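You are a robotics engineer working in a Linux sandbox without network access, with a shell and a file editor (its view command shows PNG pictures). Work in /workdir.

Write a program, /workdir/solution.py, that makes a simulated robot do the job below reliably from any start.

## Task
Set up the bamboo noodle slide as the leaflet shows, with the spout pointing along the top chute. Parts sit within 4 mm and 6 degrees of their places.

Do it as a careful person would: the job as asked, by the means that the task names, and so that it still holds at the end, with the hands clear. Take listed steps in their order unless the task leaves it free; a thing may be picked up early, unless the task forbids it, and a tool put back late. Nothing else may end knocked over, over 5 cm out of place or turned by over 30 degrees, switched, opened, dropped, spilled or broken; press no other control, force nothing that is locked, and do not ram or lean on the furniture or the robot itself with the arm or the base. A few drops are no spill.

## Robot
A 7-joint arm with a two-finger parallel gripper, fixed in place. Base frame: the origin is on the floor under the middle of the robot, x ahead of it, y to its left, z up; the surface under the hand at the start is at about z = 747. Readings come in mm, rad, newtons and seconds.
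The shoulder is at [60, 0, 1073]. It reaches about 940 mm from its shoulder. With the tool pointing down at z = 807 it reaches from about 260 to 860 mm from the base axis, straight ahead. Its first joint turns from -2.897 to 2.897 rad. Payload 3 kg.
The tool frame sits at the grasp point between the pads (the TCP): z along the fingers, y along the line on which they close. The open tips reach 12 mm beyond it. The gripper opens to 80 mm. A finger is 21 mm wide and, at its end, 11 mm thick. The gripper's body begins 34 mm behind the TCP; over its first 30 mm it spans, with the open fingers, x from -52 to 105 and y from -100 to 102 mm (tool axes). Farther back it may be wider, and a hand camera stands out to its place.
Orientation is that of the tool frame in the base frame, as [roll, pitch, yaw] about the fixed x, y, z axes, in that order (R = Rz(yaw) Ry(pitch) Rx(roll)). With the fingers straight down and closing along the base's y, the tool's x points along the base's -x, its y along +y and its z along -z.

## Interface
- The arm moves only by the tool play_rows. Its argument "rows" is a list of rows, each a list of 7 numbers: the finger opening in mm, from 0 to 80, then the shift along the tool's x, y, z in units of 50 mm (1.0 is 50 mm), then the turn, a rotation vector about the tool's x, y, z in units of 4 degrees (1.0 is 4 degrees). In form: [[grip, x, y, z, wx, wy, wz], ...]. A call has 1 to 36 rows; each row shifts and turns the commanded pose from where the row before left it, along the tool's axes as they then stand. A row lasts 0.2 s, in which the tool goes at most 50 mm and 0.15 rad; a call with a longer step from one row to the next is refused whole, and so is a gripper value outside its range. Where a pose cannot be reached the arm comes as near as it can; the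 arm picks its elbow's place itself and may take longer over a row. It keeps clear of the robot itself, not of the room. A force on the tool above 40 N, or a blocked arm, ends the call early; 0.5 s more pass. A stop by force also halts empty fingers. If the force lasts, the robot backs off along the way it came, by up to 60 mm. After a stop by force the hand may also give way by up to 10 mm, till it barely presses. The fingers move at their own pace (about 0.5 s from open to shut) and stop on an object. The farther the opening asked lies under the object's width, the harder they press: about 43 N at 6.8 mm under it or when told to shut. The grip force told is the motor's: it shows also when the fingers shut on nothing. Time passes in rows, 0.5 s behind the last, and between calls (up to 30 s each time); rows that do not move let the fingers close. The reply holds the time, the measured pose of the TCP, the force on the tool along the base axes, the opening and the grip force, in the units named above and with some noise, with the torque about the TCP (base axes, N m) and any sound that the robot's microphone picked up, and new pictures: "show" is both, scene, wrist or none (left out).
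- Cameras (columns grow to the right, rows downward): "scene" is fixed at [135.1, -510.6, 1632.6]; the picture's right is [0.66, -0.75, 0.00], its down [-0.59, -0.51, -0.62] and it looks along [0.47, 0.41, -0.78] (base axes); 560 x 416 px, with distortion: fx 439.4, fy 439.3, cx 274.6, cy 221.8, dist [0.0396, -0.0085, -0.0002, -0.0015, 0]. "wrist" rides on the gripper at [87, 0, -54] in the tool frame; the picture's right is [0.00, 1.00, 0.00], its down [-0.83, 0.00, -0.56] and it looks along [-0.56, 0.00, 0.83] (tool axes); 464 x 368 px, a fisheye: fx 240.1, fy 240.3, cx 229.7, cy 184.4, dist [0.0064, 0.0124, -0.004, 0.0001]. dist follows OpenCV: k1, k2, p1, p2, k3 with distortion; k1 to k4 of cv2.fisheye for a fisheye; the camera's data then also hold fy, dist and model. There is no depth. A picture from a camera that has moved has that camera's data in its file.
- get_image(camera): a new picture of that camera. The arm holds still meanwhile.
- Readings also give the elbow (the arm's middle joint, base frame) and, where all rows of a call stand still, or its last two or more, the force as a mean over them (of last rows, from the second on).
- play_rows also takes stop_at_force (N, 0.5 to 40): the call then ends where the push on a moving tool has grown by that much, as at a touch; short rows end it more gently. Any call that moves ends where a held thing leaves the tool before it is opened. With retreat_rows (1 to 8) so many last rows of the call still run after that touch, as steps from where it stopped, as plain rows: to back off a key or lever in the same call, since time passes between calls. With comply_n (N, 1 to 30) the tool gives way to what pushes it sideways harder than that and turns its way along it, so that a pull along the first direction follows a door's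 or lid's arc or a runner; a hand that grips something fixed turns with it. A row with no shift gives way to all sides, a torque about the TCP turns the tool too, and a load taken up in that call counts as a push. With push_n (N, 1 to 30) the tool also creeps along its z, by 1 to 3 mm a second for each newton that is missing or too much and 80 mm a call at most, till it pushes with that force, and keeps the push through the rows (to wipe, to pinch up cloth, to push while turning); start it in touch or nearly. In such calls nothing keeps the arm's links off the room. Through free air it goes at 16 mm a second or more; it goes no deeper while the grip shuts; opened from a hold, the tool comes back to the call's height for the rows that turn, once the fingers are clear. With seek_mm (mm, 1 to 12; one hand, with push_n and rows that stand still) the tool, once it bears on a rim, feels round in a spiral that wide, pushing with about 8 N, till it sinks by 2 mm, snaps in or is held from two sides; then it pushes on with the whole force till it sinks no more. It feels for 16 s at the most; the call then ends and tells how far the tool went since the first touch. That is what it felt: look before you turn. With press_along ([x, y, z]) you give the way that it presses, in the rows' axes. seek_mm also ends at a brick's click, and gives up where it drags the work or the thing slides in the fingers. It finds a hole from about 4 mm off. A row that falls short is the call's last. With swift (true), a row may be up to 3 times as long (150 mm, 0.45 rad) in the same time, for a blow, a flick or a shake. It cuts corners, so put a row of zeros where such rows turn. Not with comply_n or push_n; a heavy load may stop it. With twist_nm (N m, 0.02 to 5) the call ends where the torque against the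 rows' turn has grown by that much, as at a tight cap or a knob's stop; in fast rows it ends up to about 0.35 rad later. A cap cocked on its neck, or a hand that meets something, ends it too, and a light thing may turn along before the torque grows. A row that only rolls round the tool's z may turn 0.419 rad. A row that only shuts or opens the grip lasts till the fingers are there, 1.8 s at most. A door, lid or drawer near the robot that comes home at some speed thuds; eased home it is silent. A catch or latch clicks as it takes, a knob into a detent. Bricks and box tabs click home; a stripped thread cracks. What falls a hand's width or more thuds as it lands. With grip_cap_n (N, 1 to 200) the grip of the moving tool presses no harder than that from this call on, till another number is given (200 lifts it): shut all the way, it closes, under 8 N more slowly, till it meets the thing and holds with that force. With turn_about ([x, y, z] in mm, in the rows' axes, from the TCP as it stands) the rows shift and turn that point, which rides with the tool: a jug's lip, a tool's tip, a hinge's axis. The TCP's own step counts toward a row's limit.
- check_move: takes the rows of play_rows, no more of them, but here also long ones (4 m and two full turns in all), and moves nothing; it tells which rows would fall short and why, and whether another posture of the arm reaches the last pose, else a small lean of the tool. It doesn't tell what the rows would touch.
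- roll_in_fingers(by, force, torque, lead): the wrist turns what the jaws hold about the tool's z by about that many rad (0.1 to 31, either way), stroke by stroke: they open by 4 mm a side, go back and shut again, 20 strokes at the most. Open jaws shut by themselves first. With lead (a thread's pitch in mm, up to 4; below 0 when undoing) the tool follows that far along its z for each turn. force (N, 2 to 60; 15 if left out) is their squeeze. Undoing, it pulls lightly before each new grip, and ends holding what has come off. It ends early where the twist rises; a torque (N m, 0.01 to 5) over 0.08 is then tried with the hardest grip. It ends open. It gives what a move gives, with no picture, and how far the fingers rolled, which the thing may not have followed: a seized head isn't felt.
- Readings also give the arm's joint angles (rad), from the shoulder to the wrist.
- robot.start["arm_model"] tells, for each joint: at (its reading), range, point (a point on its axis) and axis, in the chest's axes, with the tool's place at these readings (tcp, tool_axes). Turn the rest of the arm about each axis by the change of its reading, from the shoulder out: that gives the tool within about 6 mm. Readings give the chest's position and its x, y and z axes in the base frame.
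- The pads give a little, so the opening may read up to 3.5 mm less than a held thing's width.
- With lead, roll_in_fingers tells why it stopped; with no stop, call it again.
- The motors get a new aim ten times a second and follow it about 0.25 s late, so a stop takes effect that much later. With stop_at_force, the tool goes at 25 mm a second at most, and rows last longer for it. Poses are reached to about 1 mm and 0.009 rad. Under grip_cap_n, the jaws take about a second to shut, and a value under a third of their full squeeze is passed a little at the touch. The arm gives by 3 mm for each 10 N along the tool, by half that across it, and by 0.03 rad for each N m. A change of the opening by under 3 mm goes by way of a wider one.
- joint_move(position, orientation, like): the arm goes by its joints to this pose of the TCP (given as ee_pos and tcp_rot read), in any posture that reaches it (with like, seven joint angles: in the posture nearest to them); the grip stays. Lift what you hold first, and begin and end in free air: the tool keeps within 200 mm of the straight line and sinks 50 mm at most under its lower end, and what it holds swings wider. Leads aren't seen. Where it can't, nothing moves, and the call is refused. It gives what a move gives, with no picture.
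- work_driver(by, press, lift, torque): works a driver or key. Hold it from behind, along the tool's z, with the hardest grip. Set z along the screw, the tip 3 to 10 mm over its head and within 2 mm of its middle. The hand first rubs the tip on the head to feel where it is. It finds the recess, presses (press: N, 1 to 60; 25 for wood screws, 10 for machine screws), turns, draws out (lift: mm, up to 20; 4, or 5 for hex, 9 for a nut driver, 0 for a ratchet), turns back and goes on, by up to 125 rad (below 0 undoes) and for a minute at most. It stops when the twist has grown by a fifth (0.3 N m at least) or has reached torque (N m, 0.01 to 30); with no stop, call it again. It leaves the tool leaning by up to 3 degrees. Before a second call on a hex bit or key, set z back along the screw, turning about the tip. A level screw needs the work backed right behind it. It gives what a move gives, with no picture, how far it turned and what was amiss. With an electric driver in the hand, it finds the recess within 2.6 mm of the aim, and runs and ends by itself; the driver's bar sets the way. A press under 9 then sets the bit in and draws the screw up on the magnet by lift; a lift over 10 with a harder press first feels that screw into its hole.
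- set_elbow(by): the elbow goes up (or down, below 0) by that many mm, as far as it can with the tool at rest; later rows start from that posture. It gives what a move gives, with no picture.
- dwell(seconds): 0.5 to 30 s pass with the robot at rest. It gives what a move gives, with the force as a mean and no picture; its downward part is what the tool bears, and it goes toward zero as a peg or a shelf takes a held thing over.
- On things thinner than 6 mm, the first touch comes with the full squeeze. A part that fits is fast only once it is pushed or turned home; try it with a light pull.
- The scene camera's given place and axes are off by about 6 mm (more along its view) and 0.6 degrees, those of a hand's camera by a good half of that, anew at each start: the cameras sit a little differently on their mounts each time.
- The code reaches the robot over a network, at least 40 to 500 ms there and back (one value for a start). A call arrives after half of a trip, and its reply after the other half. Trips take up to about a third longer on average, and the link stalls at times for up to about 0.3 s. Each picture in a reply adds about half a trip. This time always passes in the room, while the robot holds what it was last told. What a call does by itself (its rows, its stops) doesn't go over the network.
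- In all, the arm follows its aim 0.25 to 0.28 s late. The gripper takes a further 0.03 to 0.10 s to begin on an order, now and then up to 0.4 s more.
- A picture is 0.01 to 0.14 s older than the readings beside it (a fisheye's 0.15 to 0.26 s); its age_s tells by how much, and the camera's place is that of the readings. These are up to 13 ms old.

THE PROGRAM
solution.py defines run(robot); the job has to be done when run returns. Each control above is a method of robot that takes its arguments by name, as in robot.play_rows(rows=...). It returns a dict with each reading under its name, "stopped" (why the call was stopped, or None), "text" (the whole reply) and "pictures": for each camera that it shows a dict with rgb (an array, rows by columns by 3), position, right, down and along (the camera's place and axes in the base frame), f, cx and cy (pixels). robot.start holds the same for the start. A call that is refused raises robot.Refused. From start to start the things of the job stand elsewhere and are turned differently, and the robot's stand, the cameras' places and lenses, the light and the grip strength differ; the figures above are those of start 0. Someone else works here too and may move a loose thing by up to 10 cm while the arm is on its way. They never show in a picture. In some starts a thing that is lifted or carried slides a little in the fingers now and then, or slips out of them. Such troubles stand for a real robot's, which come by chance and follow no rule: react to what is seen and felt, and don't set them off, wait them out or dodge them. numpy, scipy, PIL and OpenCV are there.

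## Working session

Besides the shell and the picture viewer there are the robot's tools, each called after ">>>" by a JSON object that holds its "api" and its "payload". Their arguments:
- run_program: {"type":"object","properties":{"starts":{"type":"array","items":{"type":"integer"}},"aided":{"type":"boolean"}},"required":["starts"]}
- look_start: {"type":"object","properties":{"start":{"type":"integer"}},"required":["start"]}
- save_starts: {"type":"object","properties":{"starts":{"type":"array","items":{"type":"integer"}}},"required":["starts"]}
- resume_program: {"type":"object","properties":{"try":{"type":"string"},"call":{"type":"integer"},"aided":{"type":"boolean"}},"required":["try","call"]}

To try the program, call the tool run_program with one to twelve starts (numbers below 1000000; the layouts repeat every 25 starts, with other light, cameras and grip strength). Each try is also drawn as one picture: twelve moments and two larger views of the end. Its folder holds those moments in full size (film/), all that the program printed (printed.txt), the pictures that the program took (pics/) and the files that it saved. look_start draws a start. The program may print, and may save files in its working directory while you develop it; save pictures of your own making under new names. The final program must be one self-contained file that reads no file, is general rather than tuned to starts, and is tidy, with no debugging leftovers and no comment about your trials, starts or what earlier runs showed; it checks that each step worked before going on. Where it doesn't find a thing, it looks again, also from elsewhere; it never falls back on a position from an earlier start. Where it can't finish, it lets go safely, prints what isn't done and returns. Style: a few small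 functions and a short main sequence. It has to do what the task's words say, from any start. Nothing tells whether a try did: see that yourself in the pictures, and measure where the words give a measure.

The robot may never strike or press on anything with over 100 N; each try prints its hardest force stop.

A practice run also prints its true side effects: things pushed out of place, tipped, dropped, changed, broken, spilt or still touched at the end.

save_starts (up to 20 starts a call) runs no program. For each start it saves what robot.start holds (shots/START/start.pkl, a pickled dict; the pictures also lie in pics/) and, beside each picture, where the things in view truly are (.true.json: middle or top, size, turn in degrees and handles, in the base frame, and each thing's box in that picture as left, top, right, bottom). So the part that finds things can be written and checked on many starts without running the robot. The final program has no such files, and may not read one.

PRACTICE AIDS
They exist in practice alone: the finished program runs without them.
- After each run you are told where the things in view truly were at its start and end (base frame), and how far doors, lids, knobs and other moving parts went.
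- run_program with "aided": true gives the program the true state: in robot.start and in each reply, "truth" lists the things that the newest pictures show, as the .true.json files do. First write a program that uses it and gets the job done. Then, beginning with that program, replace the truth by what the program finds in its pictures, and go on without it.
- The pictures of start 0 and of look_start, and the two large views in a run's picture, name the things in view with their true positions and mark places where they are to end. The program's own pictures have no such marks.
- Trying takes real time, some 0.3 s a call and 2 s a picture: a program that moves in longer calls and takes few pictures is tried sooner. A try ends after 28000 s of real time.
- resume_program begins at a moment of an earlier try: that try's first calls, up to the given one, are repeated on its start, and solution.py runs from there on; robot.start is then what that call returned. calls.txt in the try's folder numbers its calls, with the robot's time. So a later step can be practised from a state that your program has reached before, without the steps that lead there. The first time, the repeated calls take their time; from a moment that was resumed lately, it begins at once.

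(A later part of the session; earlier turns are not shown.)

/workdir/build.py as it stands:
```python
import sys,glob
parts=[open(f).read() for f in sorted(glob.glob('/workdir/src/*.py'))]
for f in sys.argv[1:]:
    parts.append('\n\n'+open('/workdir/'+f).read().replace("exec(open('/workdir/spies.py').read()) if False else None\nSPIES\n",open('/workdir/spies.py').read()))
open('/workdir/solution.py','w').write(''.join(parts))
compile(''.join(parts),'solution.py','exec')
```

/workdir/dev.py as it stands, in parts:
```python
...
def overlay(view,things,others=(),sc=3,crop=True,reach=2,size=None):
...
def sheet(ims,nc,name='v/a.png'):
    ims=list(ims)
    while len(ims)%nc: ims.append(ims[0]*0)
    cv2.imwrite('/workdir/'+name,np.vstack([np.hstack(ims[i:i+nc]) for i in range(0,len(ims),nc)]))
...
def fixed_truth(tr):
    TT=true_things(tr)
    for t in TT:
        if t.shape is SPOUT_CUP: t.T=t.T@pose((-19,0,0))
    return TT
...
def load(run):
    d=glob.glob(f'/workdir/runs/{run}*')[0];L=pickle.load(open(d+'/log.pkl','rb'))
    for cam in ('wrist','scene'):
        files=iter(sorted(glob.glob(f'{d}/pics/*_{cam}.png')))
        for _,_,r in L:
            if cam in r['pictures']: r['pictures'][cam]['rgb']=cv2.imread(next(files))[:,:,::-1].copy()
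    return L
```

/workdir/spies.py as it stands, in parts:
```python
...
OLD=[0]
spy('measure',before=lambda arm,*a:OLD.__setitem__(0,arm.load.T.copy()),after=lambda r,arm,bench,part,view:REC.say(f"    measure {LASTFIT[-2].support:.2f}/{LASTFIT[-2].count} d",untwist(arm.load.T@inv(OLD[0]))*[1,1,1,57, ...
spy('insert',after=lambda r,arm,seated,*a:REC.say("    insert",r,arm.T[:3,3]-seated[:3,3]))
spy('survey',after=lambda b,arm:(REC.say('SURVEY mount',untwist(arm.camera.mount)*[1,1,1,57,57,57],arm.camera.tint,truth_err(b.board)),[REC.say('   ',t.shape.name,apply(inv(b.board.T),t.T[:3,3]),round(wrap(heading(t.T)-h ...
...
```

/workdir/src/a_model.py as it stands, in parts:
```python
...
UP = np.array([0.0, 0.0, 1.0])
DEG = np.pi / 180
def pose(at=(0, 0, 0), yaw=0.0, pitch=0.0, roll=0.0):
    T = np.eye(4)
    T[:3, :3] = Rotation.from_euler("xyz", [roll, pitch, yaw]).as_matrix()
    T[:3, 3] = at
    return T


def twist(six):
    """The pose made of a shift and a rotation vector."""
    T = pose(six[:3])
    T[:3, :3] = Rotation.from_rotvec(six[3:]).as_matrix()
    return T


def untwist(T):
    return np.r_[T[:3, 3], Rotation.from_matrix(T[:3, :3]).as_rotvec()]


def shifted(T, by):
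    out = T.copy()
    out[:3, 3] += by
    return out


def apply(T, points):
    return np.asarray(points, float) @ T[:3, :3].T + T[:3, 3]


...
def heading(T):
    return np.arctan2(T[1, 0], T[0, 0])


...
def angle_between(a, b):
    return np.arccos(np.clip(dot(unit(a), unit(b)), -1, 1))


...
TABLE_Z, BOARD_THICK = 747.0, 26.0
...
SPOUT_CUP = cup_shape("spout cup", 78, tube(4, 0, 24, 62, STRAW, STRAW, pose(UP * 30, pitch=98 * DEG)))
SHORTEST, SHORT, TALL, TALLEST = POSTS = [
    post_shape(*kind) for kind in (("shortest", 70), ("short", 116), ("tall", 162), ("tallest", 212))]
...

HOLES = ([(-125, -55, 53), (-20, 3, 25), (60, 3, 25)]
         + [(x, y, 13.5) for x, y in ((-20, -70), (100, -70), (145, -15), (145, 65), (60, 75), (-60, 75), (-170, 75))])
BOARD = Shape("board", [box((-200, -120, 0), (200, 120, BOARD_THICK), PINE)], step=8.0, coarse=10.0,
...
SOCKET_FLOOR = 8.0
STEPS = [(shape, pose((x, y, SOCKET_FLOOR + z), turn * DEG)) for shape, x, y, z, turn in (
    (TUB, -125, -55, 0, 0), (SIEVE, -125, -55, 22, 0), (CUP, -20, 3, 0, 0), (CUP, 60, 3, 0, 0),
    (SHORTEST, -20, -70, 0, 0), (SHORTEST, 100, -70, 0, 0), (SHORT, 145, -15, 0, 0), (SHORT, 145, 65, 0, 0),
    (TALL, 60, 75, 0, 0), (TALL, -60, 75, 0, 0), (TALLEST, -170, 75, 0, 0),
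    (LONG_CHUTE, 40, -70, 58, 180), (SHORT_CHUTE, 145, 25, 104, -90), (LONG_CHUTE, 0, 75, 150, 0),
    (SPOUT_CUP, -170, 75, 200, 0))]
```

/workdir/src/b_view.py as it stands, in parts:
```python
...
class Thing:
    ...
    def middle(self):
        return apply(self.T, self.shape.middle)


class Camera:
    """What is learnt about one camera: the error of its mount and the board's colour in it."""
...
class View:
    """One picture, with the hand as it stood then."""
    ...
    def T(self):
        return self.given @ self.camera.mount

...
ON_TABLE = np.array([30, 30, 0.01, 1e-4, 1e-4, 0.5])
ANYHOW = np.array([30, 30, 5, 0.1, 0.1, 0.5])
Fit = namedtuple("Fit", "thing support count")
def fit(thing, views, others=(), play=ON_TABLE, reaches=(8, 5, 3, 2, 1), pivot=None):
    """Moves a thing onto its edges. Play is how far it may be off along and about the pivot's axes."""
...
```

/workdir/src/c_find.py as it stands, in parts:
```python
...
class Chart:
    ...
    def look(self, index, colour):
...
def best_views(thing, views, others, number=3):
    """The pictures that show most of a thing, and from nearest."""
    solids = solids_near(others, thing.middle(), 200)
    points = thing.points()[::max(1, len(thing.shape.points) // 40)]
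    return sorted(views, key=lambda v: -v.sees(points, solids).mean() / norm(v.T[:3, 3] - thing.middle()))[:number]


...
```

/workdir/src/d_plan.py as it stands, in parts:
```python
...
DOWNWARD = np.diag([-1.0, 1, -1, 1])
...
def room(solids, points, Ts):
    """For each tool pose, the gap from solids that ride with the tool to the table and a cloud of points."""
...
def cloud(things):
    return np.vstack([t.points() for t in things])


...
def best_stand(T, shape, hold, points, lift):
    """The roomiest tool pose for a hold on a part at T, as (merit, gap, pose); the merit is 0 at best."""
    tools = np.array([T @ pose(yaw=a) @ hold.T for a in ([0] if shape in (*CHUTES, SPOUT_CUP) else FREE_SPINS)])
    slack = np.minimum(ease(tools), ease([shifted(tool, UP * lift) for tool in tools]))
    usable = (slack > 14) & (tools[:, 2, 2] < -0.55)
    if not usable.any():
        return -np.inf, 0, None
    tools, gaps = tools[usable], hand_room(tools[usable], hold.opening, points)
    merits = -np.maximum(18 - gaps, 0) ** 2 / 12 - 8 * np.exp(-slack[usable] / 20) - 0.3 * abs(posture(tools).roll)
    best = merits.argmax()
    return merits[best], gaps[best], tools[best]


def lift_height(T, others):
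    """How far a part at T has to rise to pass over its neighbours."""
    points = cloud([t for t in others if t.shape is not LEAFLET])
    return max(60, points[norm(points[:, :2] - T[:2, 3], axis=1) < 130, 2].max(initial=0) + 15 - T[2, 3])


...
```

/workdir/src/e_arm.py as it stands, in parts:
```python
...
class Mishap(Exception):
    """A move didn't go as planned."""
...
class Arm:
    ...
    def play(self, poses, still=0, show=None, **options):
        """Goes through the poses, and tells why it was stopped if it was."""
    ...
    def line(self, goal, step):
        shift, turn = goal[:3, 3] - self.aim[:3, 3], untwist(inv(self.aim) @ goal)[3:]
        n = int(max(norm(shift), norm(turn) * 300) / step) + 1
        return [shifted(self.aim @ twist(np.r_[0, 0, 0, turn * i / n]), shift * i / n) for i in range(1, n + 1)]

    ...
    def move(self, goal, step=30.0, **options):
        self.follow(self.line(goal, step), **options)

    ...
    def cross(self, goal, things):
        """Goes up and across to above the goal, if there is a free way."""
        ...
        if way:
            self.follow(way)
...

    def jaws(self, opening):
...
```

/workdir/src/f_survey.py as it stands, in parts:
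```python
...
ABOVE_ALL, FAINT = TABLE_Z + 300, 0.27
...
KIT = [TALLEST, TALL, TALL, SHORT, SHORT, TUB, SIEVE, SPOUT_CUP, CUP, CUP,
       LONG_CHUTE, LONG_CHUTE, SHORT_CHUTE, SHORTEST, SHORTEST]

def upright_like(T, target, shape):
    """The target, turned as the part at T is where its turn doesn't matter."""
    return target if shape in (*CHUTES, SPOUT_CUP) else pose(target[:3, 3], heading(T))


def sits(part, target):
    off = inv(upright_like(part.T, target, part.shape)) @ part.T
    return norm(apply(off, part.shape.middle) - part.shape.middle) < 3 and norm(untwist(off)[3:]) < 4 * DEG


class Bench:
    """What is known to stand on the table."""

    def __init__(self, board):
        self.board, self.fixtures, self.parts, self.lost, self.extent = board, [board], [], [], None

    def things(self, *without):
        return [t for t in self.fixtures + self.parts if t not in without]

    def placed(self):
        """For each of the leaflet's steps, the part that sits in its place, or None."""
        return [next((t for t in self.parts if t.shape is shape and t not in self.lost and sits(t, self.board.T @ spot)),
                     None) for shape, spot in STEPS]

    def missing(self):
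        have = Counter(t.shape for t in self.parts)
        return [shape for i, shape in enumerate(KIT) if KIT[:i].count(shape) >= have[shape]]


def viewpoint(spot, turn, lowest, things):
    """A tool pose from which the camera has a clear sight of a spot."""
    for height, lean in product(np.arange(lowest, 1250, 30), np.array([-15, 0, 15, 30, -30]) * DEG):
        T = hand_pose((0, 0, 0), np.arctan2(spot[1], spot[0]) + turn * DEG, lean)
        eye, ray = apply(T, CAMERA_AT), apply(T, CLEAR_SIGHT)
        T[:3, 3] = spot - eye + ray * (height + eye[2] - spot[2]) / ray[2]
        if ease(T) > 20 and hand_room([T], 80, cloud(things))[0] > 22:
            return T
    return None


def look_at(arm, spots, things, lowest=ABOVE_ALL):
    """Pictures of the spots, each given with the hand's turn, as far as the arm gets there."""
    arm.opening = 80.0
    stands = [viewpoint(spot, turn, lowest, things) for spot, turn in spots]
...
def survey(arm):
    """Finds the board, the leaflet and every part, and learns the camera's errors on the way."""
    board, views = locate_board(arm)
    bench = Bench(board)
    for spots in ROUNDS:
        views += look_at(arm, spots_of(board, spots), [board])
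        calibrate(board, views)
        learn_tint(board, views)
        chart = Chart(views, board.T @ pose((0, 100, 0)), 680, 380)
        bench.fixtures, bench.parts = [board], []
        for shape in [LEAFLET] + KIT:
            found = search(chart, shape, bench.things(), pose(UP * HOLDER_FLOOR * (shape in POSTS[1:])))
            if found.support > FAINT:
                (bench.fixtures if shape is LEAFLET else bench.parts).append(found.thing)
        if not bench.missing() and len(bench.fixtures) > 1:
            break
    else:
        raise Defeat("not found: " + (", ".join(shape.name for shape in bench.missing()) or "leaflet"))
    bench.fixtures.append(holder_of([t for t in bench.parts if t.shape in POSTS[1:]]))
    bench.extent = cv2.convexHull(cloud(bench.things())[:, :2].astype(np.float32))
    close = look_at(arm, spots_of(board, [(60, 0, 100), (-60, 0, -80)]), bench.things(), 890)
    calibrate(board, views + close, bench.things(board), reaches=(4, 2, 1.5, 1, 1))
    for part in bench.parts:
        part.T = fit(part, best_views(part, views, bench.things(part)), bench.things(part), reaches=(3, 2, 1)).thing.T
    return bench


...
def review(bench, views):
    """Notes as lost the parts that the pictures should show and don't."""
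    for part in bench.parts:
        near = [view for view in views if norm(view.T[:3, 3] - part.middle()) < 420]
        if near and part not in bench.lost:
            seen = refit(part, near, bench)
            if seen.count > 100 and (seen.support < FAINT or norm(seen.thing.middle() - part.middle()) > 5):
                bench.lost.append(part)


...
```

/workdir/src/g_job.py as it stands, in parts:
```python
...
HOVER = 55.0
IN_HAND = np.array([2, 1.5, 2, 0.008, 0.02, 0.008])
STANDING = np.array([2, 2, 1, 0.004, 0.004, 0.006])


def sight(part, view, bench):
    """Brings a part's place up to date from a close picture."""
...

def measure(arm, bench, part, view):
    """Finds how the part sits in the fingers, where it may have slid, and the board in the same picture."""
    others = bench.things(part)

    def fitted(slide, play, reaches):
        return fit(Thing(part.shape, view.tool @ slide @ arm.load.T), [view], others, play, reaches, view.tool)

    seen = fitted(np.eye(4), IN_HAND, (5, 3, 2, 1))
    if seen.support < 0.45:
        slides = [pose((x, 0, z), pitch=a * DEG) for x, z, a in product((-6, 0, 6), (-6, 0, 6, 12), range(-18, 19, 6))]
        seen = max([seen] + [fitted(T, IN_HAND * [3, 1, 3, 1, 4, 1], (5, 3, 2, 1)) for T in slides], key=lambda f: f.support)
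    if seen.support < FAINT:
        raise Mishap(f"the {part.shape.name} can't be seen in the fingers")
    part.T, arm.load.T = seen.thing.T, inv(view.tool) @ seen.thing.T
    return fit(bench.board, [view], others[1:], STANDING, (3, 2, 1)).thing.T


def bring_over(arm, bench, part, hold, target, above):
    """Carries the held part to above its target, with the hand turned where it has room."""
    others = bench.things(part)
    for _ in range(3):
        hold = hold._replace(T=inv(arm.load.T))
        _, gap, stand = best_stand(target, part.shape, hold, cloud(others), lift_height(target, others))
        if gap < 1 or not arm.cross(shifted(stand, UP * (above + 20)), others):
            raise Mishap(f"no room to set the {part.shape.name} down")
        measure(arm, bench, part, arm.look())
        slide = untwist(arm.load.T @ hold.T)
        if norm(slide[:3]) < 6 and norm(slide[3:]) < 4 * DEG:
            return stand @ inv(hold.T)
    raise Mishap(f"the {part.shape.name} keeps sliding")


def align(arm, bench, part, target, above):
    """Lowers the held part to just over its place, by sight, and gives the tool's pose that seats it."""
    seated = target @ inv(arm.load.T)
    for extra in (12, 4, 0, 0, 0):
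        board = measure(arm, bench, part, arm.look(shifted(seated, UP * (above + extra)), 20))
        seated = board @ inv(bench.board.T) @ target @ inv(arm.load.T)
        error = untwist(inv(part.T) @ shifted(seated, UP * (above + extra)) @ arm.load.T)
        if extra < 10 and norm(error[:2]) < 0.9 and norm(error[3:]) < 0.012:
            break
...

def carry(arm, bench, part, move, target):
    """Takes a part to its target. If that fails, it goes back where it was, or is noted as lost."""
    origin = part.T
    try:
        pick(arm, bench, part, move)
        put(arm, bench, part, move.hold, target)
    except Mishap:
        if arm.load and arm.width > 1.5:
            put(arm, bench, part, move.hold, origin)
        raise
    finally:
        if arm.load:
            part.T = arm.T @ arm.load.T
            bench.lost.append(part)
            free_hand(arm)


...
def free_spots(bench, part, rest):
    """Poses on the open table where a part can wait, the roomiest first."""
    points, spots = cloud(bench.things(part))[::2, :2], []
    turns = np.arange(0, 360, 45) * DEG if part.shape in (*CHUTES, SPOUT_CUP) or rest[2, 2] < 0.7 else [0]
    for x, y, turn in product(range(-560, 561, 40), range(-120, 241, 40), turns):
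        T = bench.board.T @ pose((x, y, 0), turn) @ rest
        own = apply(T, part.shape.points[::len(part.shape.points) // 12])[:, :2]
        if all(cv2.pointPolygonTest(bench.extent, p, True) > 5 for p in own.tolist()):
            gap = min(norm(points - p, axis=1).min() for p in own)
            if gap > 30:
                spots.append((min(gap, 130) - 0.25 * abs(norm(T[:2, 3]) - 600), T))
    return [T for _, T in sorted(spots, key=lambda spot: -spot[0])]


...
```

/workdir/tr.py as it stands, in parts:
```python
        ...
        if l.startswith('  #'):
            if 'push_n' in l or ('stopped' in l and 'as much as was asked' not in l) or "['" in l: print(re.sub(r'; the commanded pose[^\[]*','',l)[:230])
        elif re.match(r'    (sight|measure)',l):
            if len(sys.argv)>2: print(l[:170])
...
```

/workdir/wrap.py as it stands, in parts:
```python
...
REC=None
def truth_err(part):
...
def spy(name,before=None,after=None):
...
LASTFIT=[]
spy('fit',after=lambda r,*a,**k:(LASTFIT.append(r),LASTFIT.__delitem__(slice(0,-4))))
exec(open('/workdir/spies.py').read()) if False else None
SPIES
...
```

```bash
cd /workdir && grep -E "EXP|Trace|Error" runs/015*/trace.txt | cut -c1-330; grep -E "stop_at" runs/015*/trace.txt | head -3 | cut -c1-400
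```

```text
EXP (0, 0) [516.3  18.1 825.4] ([[588.0, 0.0]], [([514.0, 16.0, 810.0], 2)]) -> [516.4  18.2 823.6] [-0.8, 0.7, 1.1] ([[588.0, 0.0]], [([514.0, 16.0, 808.0], 2)]) [-0.   0.1 -0.1] 1.5 stopped in row 3: the force on the tool changed by as much as was asked; the commanded pose now lies on the row's line, as far along as the tool g
EXP (1.5, 1) [518.6  20.1 826. ] ([[588.0, 0.0]], [([516.0, 18.0, 811.0], 2)]) -> [519.9  20.9 805.8] [0.5, -0.4, -0.4] ([[588.0, 0.0]], [([518.0, 19.0, 790.0], 2)]) [-0.   0.1 -0.1] 3.6 stopped in row 14: the force on the tool changed by as much as was asked; the commanded pose now lies on the row's line, as far along as the to
EXP (3, 0) [520.3  18.8 826.8] ([[588.0, 0.0]], [([518.0, 17.0, 811.0], 2)]) -> [520.2  19.4 821.6] [-0.5, 0.2, 0.6] ([[588.0, 0.0]], [([518.0, 17.0, 806.0], 2)]) [-0.1 -0.  -0. ] 1.9 stopped in row 5: the force on the tool changed by as much as was asked; the commanded pose now lies on the row's line, as far along as the tool g
EXP (3, 2) [520.4  20.8 825.1] ([[588.0, 0.0]], [([518.0, 18.0, 810.0], 2)]) -> [521.1  21.1 805.9] [-0.8, -0.7, -0.3] ([[588.0, 0.0]], [([519.0, 19.0, 790.0], 2)]) [0.  0.1 0. ] 3.7 stopped in row 14: the force on the tool changed by as much as was asked; the commanded pose now lies on the row's line, as far along as the tool g
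EXP (0, 2) [517.   21.4 826. ] ([[588.0, 0.0]], [([515.0, 19.0, 811.0], 2)]) -> [518.   21.3 821.9] [0.8, -0.2, 0.1] ([[588.0, 0.0]], [([516.0, 19.0, 807.0], 2)]) [ 0.2 -0.2 -0.1] 2.0 stopped in row 5: the force on the tool changed by as much as was asked; the commanded pose now lies on the row's line, as far along as the tool g
EXP (-1.5, 0) [515.9  18.3 825.5] ([[588.0, 0.0]], [([514.0, 16.0, 810.0], 2)]) -> [515.6  18.2 823.7] [0.1, 0.8, -0.2] ([[588.0, 0.0]], [([514.0, 16.0, 808.0], 2)]) [ 0.1 -0.1 -0.1] 1.6 stopped in row 3: the force on the tool changed by as much as was asked; the commanded pose now lies on the row's line, as far along as the too
EXP (0, -1.5) [517.3  16.7 825.8] ([[588.0, 0.0]], [([515.0, 15.0, 810.0], 2)]) -> [517.4  16.8 823.6] [0.0, 0.4, -0.2] ([[588.0, 0.0]], [([515.0, 15.0, 808.0], 2)]) [ 0.1 -0.1 -0.1] 1.4 stopped in row 3: the force on the tool changed by as much as was asked; the commanded pose now lies on the row's line, as far along as the too
EXP (5, 1) [522.   19.  826.8] ([[588.0, 0.0]], [([520.0, 17.0, 811.0], 2)]) -> [522.1  19.5 822.4] [0.0, -0.4, -0.1] ([[588.0, 0.0]], [([520.0, 17.0, 807.0], 2)]) [ 0.2 -0.2 -0.1] 1.9 stopped in row 5: the force on the tool changed by as much as was asked; the commanded pose now lies on the row's line, as far along as the tool 
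  #3 n16 {'stop_at_force': 7, 'comply_n': 1.5} [516.4  18.2 823.6] F [-0.8  0.7  1.1] w 24.4  stopped in row 3: the force on the tool changed by as much as was asked; the commanded pose now lies on the row's line, as far along as the tool got 
  #7 n16 {'stop_at_force': 7, 'comply_n': 1.5} [519.9  20.9 805.8] F [ 0.5 -0.4 -0.4] w 24.4  stopped in row 14: the force on the tool changed by as much as was asked; the commanded pose now lies on the row's line, as far along as the tool got 
  #11 n16 {'stop_at_force': 7, 'comply_n': 1.5} [520.2  19.4 821.6] F [-0.5  0.2  0.6] w 24.4  stopped in row 5: the force on the tool changed by as much as was asked; the commanded pose now lies on the row's line, as far along as the tool got 
```

```bash
cd /workdir && cat > t11.py <<'E'
from dev import *
L=load('014');cam=Camera();cam.mount=twist(np.array([3.1,-.6,1.1,.4/57,.1/57,.2/57]));cam.tint=np.array([-.11,-.27],'f')
ims=[]
for k in (108,109,110,114,116):
    r=L[k][2]
    if not r['pictures']: print(k,'none');continue
    v=View(r,'wrist',cam);TT=fixed_truth(r['truth'])
    p=min([t for t in TT if t.shape is SHORTEST],key=lambda t:norm(t.middle()-v.tool[:3,3]))
    o=[t for t in TT if t is not p]
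    f=fit(p,[v],o,ON_TABLE,(5,3,2,1));print(k,f.support,f.count,f.thing.T[:3,3]-p.T[:3,3])
    ims.append(overlay(v,[f.thing],o,sc=4,size=(400,560)))
sheet(ims,len(ims))
E
python t11.py
```

```text
108 0.6035478834687998 118 [ 1.53 -0.54  0.  ]
109 0.5514057618583419 120 [ 2.11 -0.44  0.  ]
110 0.5828488362293932 119 [ 2.88 -1.11  0.  ]
114 0.542314596407113 99 [2.54 2.09 0.  ]
116 0.5183428207764084 96 [ 2.32  1.53 -0.  ]
```

View /workdir/v/a.png

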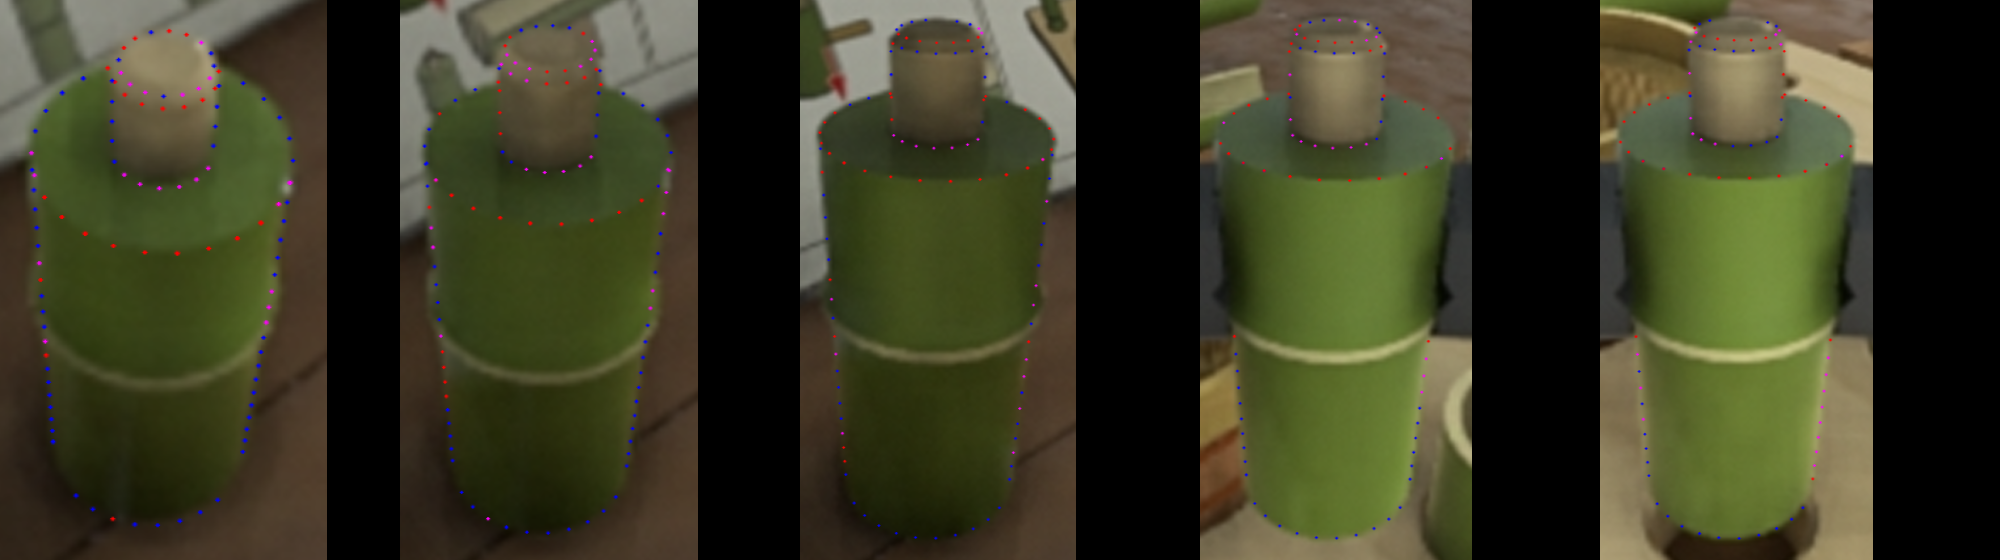

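```bash
cd /workdir && cat > t11.py <<'E'
from dev import *
L=load('014');cam=Camera();cam.mount=twist(np.array([3.1,-.6,1.1,.4/57,.1/57,.2/57]));cam.tint=np.array([-.11,-.27],'f')
FREE=np.array([30,30,30,1e-4,1e-4,.5])
for k in (52,53,54,81,82,83,108,109,110,114,116,122,123,124):
    r=L[k][2]
    if not r['pictures']: print(k,'none');continue
    v=View(r,'wrist',cam);TT=fixed_truth(r['truth']);s=f"{k} {v.tool[:3,3]} yaw{np.degrees(heading(v.tool@DOWNWARD)):.0f} age {r['pictures']['wrist'].get('age_s')}\n"
    for p in sorted(TT,key=lambda t:norm(t.middle()-v.tool[:3,3]))[:4]:
        o=[t for t in TT if t is not p]
        f=fit(p,[v],o,FREE,(5,3,2,1,1))
        if f.count>60: s+=f"    {p.shape.name} {f.support:.2f}/{f.count} {f.thing.T[:3,3]-p.T[:3,3]}"
    print(s)
E
python t11.py
```

```text
52 [ 767.5 -382.5  847.8] yaw-30 age 0.201
    dipping cup 0.96/160 [0.67 0.81 1.13]
53 [ 768.3 -383.2  821.5] yaw-29 age 0.221
    dipping cup 0.95/161 [0.86 0.84 0.97]
54 [ 770.6 -383.8  791.4] yaw-27 age 0.212
    dipping cup 0.90/132 [1.43 0.34 0.85]
81 [ 620.7 -420.8  845.8] yaw-40 age 0.217
    dipping cup 0.88/157 [0.3  1.28 1.26]    spout cup 0.89/104 [ 0.09 -0.34 -0.32]
82 [ 622.1 -421.3  818.1] yaw-39 age 0.227
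    dipping cup 0.92/158 [0.44 1.18 1.26]
83 [ 621.9 -420.1  793.2] yaw-39 age 0.225
    dipping cup 0.94/160 [0.63 1.15 1.25]
108 [ 779.8 -232.9  845.2] yaw-40 age 0.214
    shortest post 0.60/118 [ 1.27 -0.24  0.36]    short post 0.58/141 [1.09 0.16 0.99]
109 [ 778.1 -233.8  818.4] yaw-40 age 0.225
    shortest post 0.55/120 [ 1.92 -0.23  0.23]    short post 0.57/103 [1.32 0.78 1.29]
110 [ 776.7 -233.8  791.2] yaw-40 age 0.199
    shortest post 0.59/118 [ 2.58 -0.86  0.22]
114 [522.5  18.2 884.7] yaw50 age 0.203
    shortest post 0.55/98 [2.08 1.65 0.51]    dipping cup 0.77/125 [ 0.11 -0.3   1.45]    sieve 0.82/185 [ 0.85 -0.76  1.82]    board 0.96/205 [ 0.26 -0.04 -0.2 ]
116 [516.7  18.1 828.2] yaw50 age 0.225
    shortest post 0.53/96 [ 2.36  1.61 -0.08]    dipping cup 0.85/65 [0.81 0.02 0.93]    board 0.91/141 [-0.85 -0.14  1.  ]    sieve 0.71/138 [ 1.4   5.   -0.46]
122 [517.4  21.6 854.4] yaw50 age 0.22
    shortest post 0.54/98 [ 2.09  1.52 -1.14]    dipping cup 0.82/90 [1.07 0.59 0.51]    board 0.89/194 [ 0.76 -0.26 -0.07]    sieve 0.77/232 [ 0.97 -0.68  1.46]
123 [516.4  20.3 826.5] yaw50 age 0.224
    shortest post 0.55/98 [ 2.76  2.38 -1.2 ]    board 0.91/164 [-0.02 -0.95  0.47]    sieve 0.72/157 [ 0.82 -0.5   1.1 ]
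124 [516.5  20.8 799.8] yaw50 age 0.205
    shortest post 0.46/100 [1.91 2.22 0.44]    board 0.90/104 [-0.33  0.28  0.62]
```

```bash
cd /workdir && cat > t11.py <<'E'
from dev import *
L=load('014');cam=Camera();cam.mount=twist(np.array([3.1,-.6,1.1,.4/57,.1/57,.2/57]));cam.tint=np.array([-.11,-.27],'f')
FREE=np.array([30,30,30,1e-4,1e-4,.5]);ims=[]
for k in (110,114,116,122,124):
    r=L[k][2]
    v=View(r,'wrist',cam);TT=fixed_truth(r['truth'])
    p=min([t for t in TT if t.shape is SHORTEST],key=lambda t:norm(t.middle()-v.tool[:3,3]))
    o=[t for t in TT if t is not p]
    print([t for t in r['truth'] if norm(p.middle()-t['centre'])<3])
    ims.append(overlay(v,[p],o,sc=5,size=(400,640),reach=3))
sheet(ims,len(ims))
E
python t11.py
```

```text
[{'name': 'shortest bamboo post', 'centre': [776.0, -233.0, 782.0], 'size': [26.0, 26.0, 70.0], 'yaw': -169.0, 'tilt': 0, 'foot_top_z': [747.0, 817.0]}]
[{'name': 'shortest bamboo post', 'centre': [522.0, 18.0, 875.0], 'size': [26.0, 26.0, 70.0], 'yaw': -79.0, 'tilt': 0, 'foot_top_z': [840.0, 910.0]}]
[{'name': 'shortest bamboo post', 'centre': [516.0, 18.0, 819.0], 'size': [26.0, 26.0, 70.0], 'yaw': -79.0, 'tilt': 1, 'foot_top_z': [784.0, 854.0]}]
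[{'name': 'shortest bamboo post', 'centre': [515.0, 20.0, 790.0], 'size': [26.0, 26.0, 70.0], 'yaw': -77.0, 'tilt': 0, 'foot_top_z': [755.0, 825.0]}]
[{'name': 'shortest bamboo post', 'centre': [515.0, 20.0, 790.0], 'size': [26.0, 26.0, 70.0], 'yaw': -77.0, 'tilt': 0, 'foot_top_z': [755.0, 825.0]}]
```

View /workdir/v/a.png

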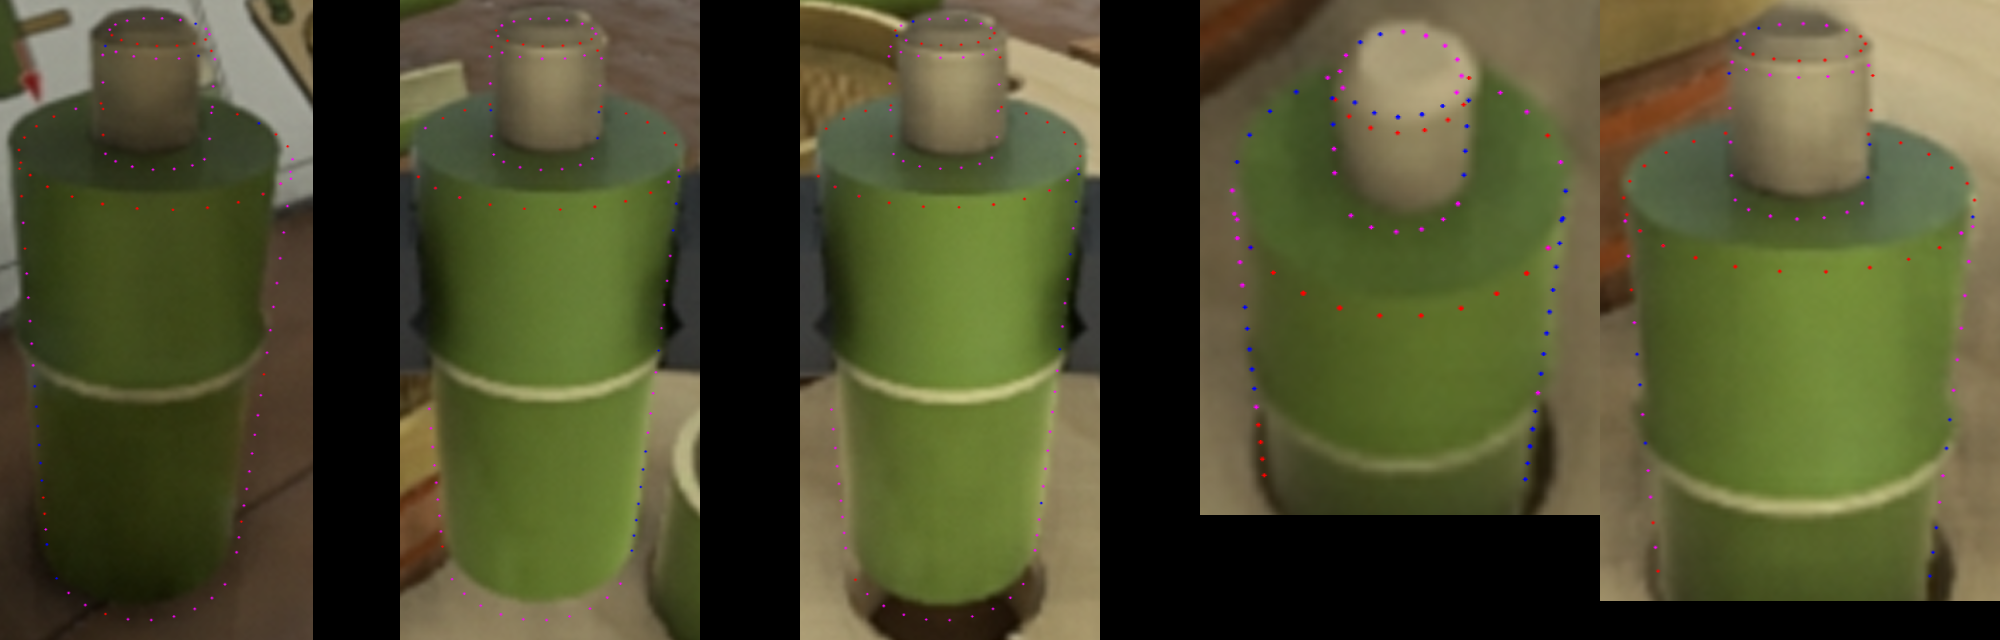

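```bash
cd /workdir && cat > x2.py <<'E'
def _exp(robot):
    arm=Arm(robot);arm.opening=0.0
    top=arm.T.copy();top[:3,3]=[517.0,18.6,826]
    def board(): return [t['centre'][:2] for t in arm.reading['truth'] if t['name']=='socket board'][0],[(t['centre'],t['tilt']) for t in arm.reading['truth'] if t['name']=='shortest bamboo post' and t['centre'][0]<600][0]
    def say(s): REC.say('EXP',s,arm.T[:3,3],arm.reading['wrist_force'],board(),np.degrees(untwist(inv(top)@arm.T)[3:]),round(arm.reading['t'],1),(arm.reading['stopped'] or '')[:70])
    for mode in ({'comply_n':1.5},{}):
      for off in [(3,0),(0,2),(5,1),(0,0),(6,4)]:
        arm.move(shifted(top,[*off,0]),5);arm.play([],still=2);say(f'{off} {mode}')
        arm.play(arm.line(shifted(arm.aim,-UP*31),2),stop_at_force=4,comply_n=1.5);say('   down')
        down=[float(v) for v in -arm.T[2,:3]]
        if arm.T[2,3]>809: arm.play([],still=12,push_n=7,press_along=down,**mode);say('   push')
        if arm.T[2,3]>809: arm.play([],still=10,push_n=8,press_along=down,seek_mm=4);say('   seek')
        arm.play(arm.line(shifted(arm.T,UP*(826-arm.T[2,3])),4),comply_n=2)
_run=_exp
E
python build.py wrap.py x2.py
```

```text
(no output)
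```

>>> {"api": "resume_program", "payload": {"try": "014_start0", "call": 116, "aided": true}}

```text
start 0: the program ran to its end; ended at 606 s after 60 calls; force stops 0; side effects: slide low1 is still touched; picture: runs/016_start0/film.png
truly, at the start (base frame, mm): socket board middle [591.0, 0.0, 760.0], turned -90.0 degrees; shortest bamboo post middle [861.0, 4.0, 782.0], turned -39.0 degrees; shortest bamboo post middle [776.0, -233.0, 782.0], turned -169.0 degrees; short bamboo post middle [759.0, 0.0, 809.0], turned -90.0 degrees; short bamboo post middle [760.0, -168.0, 809.0], turned -90.0 degrees; tall bamboo post middle [758.0, 168.0, 832.0], turned -90.0 degrees; tall bamboo post middle [759.0, -56.0, 832.0], turned -90.0 degrees; tallest bamboo post middle [759.0, 56.0, 857.0], turned -90.0 degrees; long bamboo chute middle [581.0, 264.0, 777.0], turned 2.0 degrees; short bamboo chute middle [608.0, 343.0, 776.0], turned -180.0 degrees; long bamboo chute middle [660.0, 414.0, 777.0], turned 179.0 degrees; bamboo dipping cup middle [768.0, -383.0, 774.0], turned -85.0 degrees; bamboo dipping cup middle [620.0, -421.0, 774.0], turned 9.0 degrees; bamboo spout cup middle [498.0, -430.0, 786.0], turned -83.0 degrees; small cedar tub middle [521.0, -293.0, 772.0], turned -114.0 degrees; woven noodle sieve middle [678.0, -278.0, 768.0], turned -93.0 degrees
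truly, at the end (base frame, mm): socket board middle [584.0, 5.0, 760.0], turned -91.0 degrees; shortest bamboo post middle [861.0, 4.0, 782.0], turned -39.0 degrees; shortest bamboo post middle [523.0, 20.0, 811.0], turned -76.0 degrees; short bamboo post middle [759.0, 0.0, 809.0], turned -90.0 degrees; short bamboo post middle [760.0, -168.0, 809.0], turned -90.0 degrees; tall bamboo post middle [758.0, 168.0, 832.0], turned -90.0 degrees; tall bamboo post middle [759.0, -56.0, 832.0], turned -90.0 degrees; tallest bamboo post middle [759.0, 56.0, 857.0], turned -90.0 degrees; long bamboo chute middle [581.0, 264.0, 777.0], turned 2.0 degrees; short bamboo chute middle [608.0, 343.0, 776.0], turned -180.0 degrees; long bamboo chute middle [660.0, 414.0, 777.0], turned 179.0 degrees; bamboo dipping cup middle [587.0, 24.0, 782.0], turned 15.0 degrees; bamboo dipping cup middle [586.0, -55.0, 782.0], turned 16.0 degrees; bamboo spout cup middle [498.0, -430.0, 786.0], turned -83.0 degrees; small cedar tub middle [531.0, 130.0, 780.0], turned -63.0 degrees; woven noodle sieve middle [678.0, -278.0, 768.0], turned -93.0 degrees
cpu 0
```

```bash
cd /workdir && grep -E "EXP|Trace|Error|Refus" runs/016*/trace.txt | cut -c1-230
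```

```text
EXP (3, 0) {'comply_n': 1.5} [518.9  17.9 825.6] [-0.3, 0.0, -0.6] ([588.0, 0.0], ([517.0, 16.0, 810.0], 2)) [ 0.  0. -0.] 338.5 
EXP    down [519.3  18.5 822.8] [-0.9, 0.1, 0.5] ([588.0, 0.0], ([517.0, 16.0, 807.0], 2)) [ 0.  0. -0.] 340.1 stopped in row 4: the force on the tool changed by as much as was aske
EXP    push [519.3  20.1 815.8] [1.7, 1.8, 1.2] ([588.0, 0.0], ([517.0, 18.0, 800.0], 2)) [-0.1 -0.2 -0.1] 343.5 
EXP    seek [517.9  22.6 804.8] [4.2, -8.6, 8.3] ([587.0, 0.0], ([516.0, 20.0, 790.0], 2)) [0.3 0.8 1.1] 362.6 
EXP (0, 2) {'comply_n': 1.5} [517.   21.7 827. ] [-0.1, -0.8, -0.3] ([585.0, 2.0], ([515.0, 19.0, 812.0], 2)) [-0.1  0.1  0.1] 367.6 
EXP    down [516.6  21.7 821.8] [0.6, 1.0, -0.1] ([585.0, 2.0], ([515.0, 20.0, 807.0], 2)) [-0.2  0.1  0.1] 369.5 stopped in row 5: the force on the tool changed by as much as was aske
EXP    push [515.3  23.6 817.4] [0.1, 0.8, 0.6] ([585.0, 2.0], ([513.0, 21.0, 803.0], 2)) [-0.1 -0.1  0.2] 372.8 
EXP    seek [516.5  25.  804.1] [0.6, -9.3, 5.5] ([585.0, 2.0], ([514.0, 23.0, 790.0], 1)) [0.5 0.3 1.1] 391.4 
EXP (5, 1) {'comply_n': 1.5} [522.7  20.3 827.1] [0.0, 0.5, -1.5] ([584.0, 5.0], ([521.0, 18.0, 813.0], 1)) [-0.2 -0.3  0.1] 396.7 
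EXP    down [522.6  20.2 822.2] [0.2, -0.1, 0.1] ([584.0, 5.0], ([520.0, 18.0, 808.0], 1)) [-0.2 -0.2  0.1] 398.5 stopped in row 5: the force on the tool changed by as much as was aske
EXP    push [522.8  20.5 822. ] [0.1, 0.0, 6.8] ([584.0, 5.0], ([521.0, 18.0, 808.0], 0)) [-0.1  0.1  0.1] 402.0 
EXP    seek [523.7  21.2 822.1] [-1.8, 0.8, 7.9] ([584.0, 5.0], ([521.0, 19.0, 808.0], 1)) [-0.6  0.3  0.6] 419.2 
EXP (0, 0) {'comply_n': 1.5} [517.7  17.5 825.5] [0.2, -0.9, 0.2] ([584.0, 5.0], ([515.0, 15.0, 812.0], 1)) [-0.1  0.3  0.1] 423.2 
EXP    down [517.4  17.4 822. ] [0.5, 0.0, 0.0] ([584.0, 5.0], ([515.0, 15.0, 808.0], 1)) [-0.1  0.3  0.2] 424.8 stopped in row 4: the force on the tool changed by as much as was aske
EXP    push [517.2  17.5 821.9] [0.3, -0.1, 8.1] ([584.0, 5.0], ([515.0, 15.0, 808.0], 1)) [0.2 0.1 0.2] 428.2 
EXP    seek [516.8  18.  821.8] [0.2, -1.8, 8.3] ([584.0, 5.0], ([514.0, 15.0, 808.0], 1)) [0.3 0.3 0.6] 445.4 
EXP (6, 4) {'comply_n': 1.5} [523.1  21.8 826. ] [-0.7, 0.2, 0.2] ([584.0, 5.0], ([521.0, 19.0, 812.0], 0)) [-0.1 -0.2  0.1] 449.5 
EXP    down [523.   21.9 822. ] [1.1, 0.3, -1.4] ([584.0, 5.0], ([521.0, 19.0, 808.0], 0)) [-0.1 -0.2  0.1] 451.3 stopped in row 4: the force on the tool changed by as much as was aske
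EXP    push [522.8  22.  821.9] [-0.1, 0.8, 6.6] ([584.0, 5.0], ([520.0, 19.0, 808.0], 0)) [ 0.2 -0.4  0.1] 454.6 
EXP    seek [523.1  22.6 821.5] [-2.1, -0.3, 8.7] ([584.0, 5.0], ([521.0, 20.0, 808.0], 1)) [-0.1 -0.3  0.5] 471.9 
EXP (3, 0) {} [521.6  18.4 825. ] [-0.9, -0.3, -1.0] ([584.0, 5.0], ([519.0, 16.0, 812.0], 1)) [-0.1  0.2 -0.1] 476.1 
EXP    down [521.2  18.3 821.7] [-0.2, 0.0, 0.0] ([584.0, 5.0], ([519.0, 16.0, 808.0], 1)) [-0.1  0.2 -0.1] 477.8 stopped in row 4: the force on the tool changed by as much as was aske
EXP    push [522.1  18.4 821.7] [-2.6, -0.3, 7.8] ([584.0, 5.0], ([519.0, 16.0, 808.0], 1)) [-0.1  0.2 -0.1] 481.2 
EXP    seek [523.   19.  821.5] [-3.5, 1.5, 8.1] ([584.0, 5.0], ([520.0, 16.0, 808.0], 1)) [-0.1  0.2  0.1] 498.3 
EXP (0, 2) {} [516.1  19.6 826.1] [0.2, 0.1, -0.9] ([584.0, 5.0], ([514.0, 17.0, 812.0], 1)) [0.  0.3 0.1] 502.5 
EXP    down [516.   19.7 821.7] [-0.3, -0.2, 1.0] ([584.0, 5.0], ([514.0, 17.0, 808.0], 1)) [0.  0.2 0.1] 504.3 stopped in row 4: the force on the tool changed by as much as was aske
EXP    push [516.5  19.8 821.6] [-1.7, 0.1, 8.3] ([584.0, 5.0], ([514.0, 17.0, 808.0], 1)) [0.  0.3 0.1] 507.6 
EXP    seek [517.5  27.2 803.8] [-0.4, 0.1, 1.5] ([584.0, 5.0], ([515.0, 25.0, 790.0], 2)) [-0.9 -1.5  1.4] 523.5 stopped in row 10: it sank and bears again, or is held from two sides;
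EXP (5, 1) {} [522.7  20.  826.4] [-0.4, -0.5, 0.3] ([584.0, 5.0], ([520.0, 17.0, 813.0], 2)) [-0.1  0.2 -0.1] 528.7 
EXP    down [522.4  20.2 821.6] [0.1, -0.2, -0.8] ([584.0, 5.0], ([520.0, 17.0, 808.0], 2)) [-0.1  0.2 -0.1] 530.3 stopped in row 4: the force on the tool changed by as much as was aske
EXP    push [523.1  20.1 821.8] [-2.6, 0.1, 8.0] ([584.0, 5.0], ([520.0, 18.0, 808.0], 2)) [-0.1  0.2 -0.1] 533.8 
EXP    seek [523.6  21.2 821.5] [-1.6, -0.7, 8.9] ([584.0, 5.0], ([521.0, 18.0, 808.0], 1)) [-0.1  0.2  0.2] 551.0 
EXP (0, 0) {} [517.9  19.5 826.8] [-0.3, 0.4, -0.4] ([584.0, 5.0], ([515.0, 17.0, 814.0], 1)) [-0.1  0.2 -0.2] 555.1 
EXP    down [517.4  19.4 821.3] [-0.2, 0.2, -0.2] ([584.0, 5.0], ([515.0, 17.0, 808.0], 1)) [-0.1  0.2 -0.2] 556.9 stopped in row 5: the force on the tool changed by as much as was aske
EXP    push [517.9  19.5 821.3] [-2.2, 0.7, 7.6] ([584.0, 5.0], ([515.0, 17.0, 808.0], 1)) [-0.1  0.2 -0.2] 560.3 
EXP    seek [515.6  21.4 820.8] [-1.4, 3.2, 7.0] ([584.0, 5.0], ([513.0, 19.0, 808.0], 2)) [-0.1  0.3  1.2] 577.5 
EXP (6, 4) {} [522.6  23.3 827. ] [-0.5, 0.3, -0.4] ([584.0, 5.0], ([520.0, 20.0, 814.0], 2)) [-0.1 -0.2  0.2] 581.8 
EXP    down [522.3  23.4 821.5] [-0.2, -0.3, 0.0] ([584.0, 5.0], ([520.0, 21.0, 808.0], 2)) [-0.1 -0.2  0.2] 583.6 stopped in row 5: the force on the tool changed by as much as was aske
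EXP    push [523.2  23.2 821.2] [-2.0, -0.5, 7.7] ([584.0, 5.0], ([520.0, 21.0, 808.0], 2)) [-0.1 -0.2  0.2] 586.9 
EXP    seek [527.8  25.3 821. ] [-2.3, 3.7, 6.4] ([584.0, 5.0], ([525.0, 22.0, 809.0], 4)) [ 0.  -0.5 -0.9] 604.2 
```

```bash
cd /workdir && python - <<'E'
import re
p='src/f_survey.py';s=open(p).read()
a=s.index('def upright_like');b=s.index('def viewpoint')
s=s[:a]+'''def sits(part, target):
    """Whether a part is in its place; a round one may be turned any way."""
    off = inv(target) @ part.T
    turn = norm(untwist(off)[3:]) if part.shape in TURN_MATTERS else angle_between(off[:3, 2], UP)
    return norm(apply(off, part.shape.middle) - part.shape.middle) < 4.5 and turn < 4 * DEG


class Bench:
    """What is known to stand on the table."""

    def __init__(self, board):
        self.board, self.fixtures, self.parts, self.lost, self.extent = board, [board], [], [], None

    def things(self, *without):
        return [t for t in self.fixtures + self.parts if t not in without]

    def placed(self):
        """For each of the leaflet's steps, the part that sits in its place, or None."""
        known = [t for t in self.parts if t not in self.lost]
        return [next((t for t in known if t.shape is shape and sits(t, self.board.T @ spot)), None)
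                for shape, spot in STEPS]

    def missing(self):
        have = Counter(t.shape for t in self.parts)
        return [shape for i, shape in enumerate(KIT) if KIT[:i].count(shape) >= have[shape]]

    def follow_board(self, views):
        """The board is loose: moves it, with all that sits in it, to where the pictures show it."""
        seen = fit(self.board, views, self.things(self.board), STANDING, (5, 3, 2, 1))
        if seen.count < 60 or seen.support < FAINT:
            return self.board.T
        change = pose((*seen.thing.T[:2, 3], TABLE_Z), heading(seen.thing.T)) @ inv(self.board.T)
        for thing in [self.board, *filter(None, self.placed())]:
            thing.T = change @ thing.T
        return seen.thing.T


'''+s[b:]
s=s.replace('''    for part in bench.parts:
        near = [view''','''    bench.follow_board(best_views(bench.board, views, []))
    socketed = [part for part, (_, spot) in zip(bench.placed(), STEPS) if spot[2, 3] == SOCKET_FLOOR]
    for part in bench.parts:
        near = [view''').replace("if near and part not in bench.lost:","if near and part not in bench.lost + socketed:")
open(p,'w').write(s)
p='src/a_model.py';s=open(p).read()
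s=s.replace('''
HOLES = (''','''TURN_MATTERS = (*CHUTES, SPOUT_CUP)

HOLES = (''')
open(p,'w').write(s)
p='src/b_view.py';s=open(p).read()
s=s.replace("ANYHOW = np","STANDING = np.array([5, 5, 1, 0.004, 0.004, 0.02])\nIN_HAND = np.array([2, 1.5, 2, 0.008, 0.02, 0.008])\nANYHOW = np")
open(p,'w').write(s)
p='src/d_plan.py';s=open(p).read()
s=s.replace("shape in (*CHUTES, SPOUT_CUP) else FREE","shape in TURN_MATTERS else FREE")
open(p,'w').write(s)
p='src/g_job.py';s=open(p).read()
s=s.replace("part.shape in (*CHUTES, SPOUT_CUP)","part.shape in TURN_MATTERS")
s=s.replace('''IN_HAND = np.array([2, 1.5, 2, 0.008, 0.02, 0.008])
STANDING = np.array([2, 2, 1, 0.004, 0.004, 0.006])
''','''# Where to try after a miss, as seen from the camera: farther, nearer, and to the sides.
NUDGES = [(0, 0), (0, 0), (2.5, 0), (-2.5, 0), (0, 2.5), (0, -2.5), (5, 0), (-5, 0)]
''')
a=s.index('def measure');b=s.index('def carry')
s=s[:a]+'''def measure(arm, bench, part, view):
    """Finds how the part sits in the fingers, where it may have slid."""
    def fitted(slide, play):
        guess = Thing(part.shape, view.tool @ slide @ arm.load.T)
        return fit(guess, [view], bench.things(part), play, (5, 3, 2, 1), view.tool)

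    seen = fitted(np.eye(4), IN_HAND)
    if seen.support < 0.45:
        slides = [pose((x, 0, z), pitch=a * DEG) for x, z, a in product((-6, 0, 6), (-6, 0, 6, 12), range(-18, 19, 6))]
        seen = max([seen] + [fitted(T, IN_HAND * [3, 1, 3, 1, 4, 1]) for T in slides], key=lambda f: f.support)
    if seen.support < FAINT:
        raise Mishap(f"the {part.shape.name} can't be seen in the fingers")
    part.T, arm.load.T = seen.thing.T, inv(view.tool) @ seen.thing.T


def bring_over(arm, bench, part, hold, target, above):
    """Carries the held part to above its target, with the hand turned where it has room."""
    others = bench.things(part)
    for _ in range(3):
        hold = hold._replace(T=inv(arm.load.T))
        _, gap, stand = best_stand(target, part.shape, hold, cloud(others), lift_height(target, others))
        if gap < 1 or not arm.cross(shifted(stand, UP * (above + 20)), others):
            raise Mishap(f"no room to set the {part.shape.name} down")
        measure(arm, bench, part, arm.look())
        slide = untwist(arm.load.T @ hold.T)
        if norm(slide[:3]) < 6 and norm(slide[3:]) < 4 * DEG:
            return stand @ inv(hold.T)
    raise Mishap(f"the {part.shape.name} keeps sliding")


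def align(arm, bench, part, spot, above):
    """Lowers the held part to just over a spot in the board's frame, seeing both in one picture.

    Gives the tool's pose that seats the part.
    """
    target = bench.board.T @ spot
    for extra in (12, 6, 2, 0, 0):
        view = arm.look(shifted(target @ inv(arm.load.T), UP * (above + extra)), 20)
        measure(arm, bench, part, view)
        target = bench.follow_board([view]) @ spot
        error = untwist(inv(part.T) @ shifted(target, UP * (above + extra)))
        if extra < 10 and norm(error[:2]) < 1 and norm(error[3:]) < 0.012:
            break
    return target @ inv(arm.load.T)


def insert(arm, seated, slack):
    """Feeds the held part down by touch, giving way to the socket's chamfer. Tells whether it got there."""
    for _ in range(3):
        arm.play(arm.line(shifted(arm.aim, UP * (seated[2, 3] - 4 - arm.aim[2, 3])), 2), stop_at_force=5, comply_n=1.5)
        if arm.width < 1.5:
            raise Mishap("the part slipped out")
        height = arm.T[2, 3]
        if height - seated[2, 3] < slack:
            return True
        arm.play([], still=12, push_n=7, comply_n=1.5, press_along=(-arm.T[2, :3]).tolist())
        if height - arm.T[2, 3] < 1.5:
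            break
    return False


def put(arm, bench, part, hold, target):
    """Sets the held part into its place, lets go and looks at it."""
    socket = target[2, 3] > TABLE_Z + 2 and target[2, 2] > 0.9
    above = 24 if target[2, 3] < TABLE_Z + 40 else 18
    spot = inv(bench.board.T) @ bring_over(arm, bench, part, hold, target, above)
    for nudge in NUDGES:
        aside = pose(yaw=heading(inv(bench.board.T) @ arm.T @ DOWNWARD))[:3, :2] @ nudge
        if insert(arm, align(arm, bench, part, shifted(spot, aside), above), 4 if socket else 8):
            break
        arm.play(arm.line(shifted(arm.T, UP * 20), 4), comply_n=2)
    else:
        raise Mishap(f"the {part.shape.name} doesn't go in")
    arm.load, part.T = None, bench.board.T @ spot
    arm.jaws(hold.opening)
    view = arm.look(shifted(arm.T, UP * HOVER), 12)
    bench.follow_board([view])
    sight(part, view, bench)
    if sits(part, bench.board.T @ spot):
        part.T = bench.board.T @ spot


'''+s[b:]
open(p,'w').write(s)
p='spies.py';s=open(p).read()
a=s.index("spy('measure'");b=s.index("spy('insert'")
s=s[:a]+'''spy('measure',before=lambda arm,*a:OLD.__setitem__(0,arm.load.T.copy()),after=lambda r,arm,bench,part,view:REC.say(f"    measure {LASTFIT[-1].support:.2f}/{LASTFIT[-1].count} d",untwist(arm.load.T@inv(OLD[0]))*[1,1,1,57,57,57],truth_err(part)))
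_fb=Bench.follow_board
def _fb2(s,views):
    T=s.board.T.copy();r=_fb(s,views);REC.say(f"    board {LASTFIT[-1].support:.2f}/{LASTFIT[-1].count}",untwist(inv(T)@r)*[1,1,1,57,57,57],truth_err(s.board));return r
Bench.follow_board=_fb2
'''+s[b:]
open(p,'w').write(s)
p='tr.py';s=open(p).read()
s=s.replace("(sight|measure)'","(sight|measure|board \\d)'").replace("'push_n' in l or ","")
open(p,'w').write(s)
E
python build.py wrap.py
```

```text
(no output)
```

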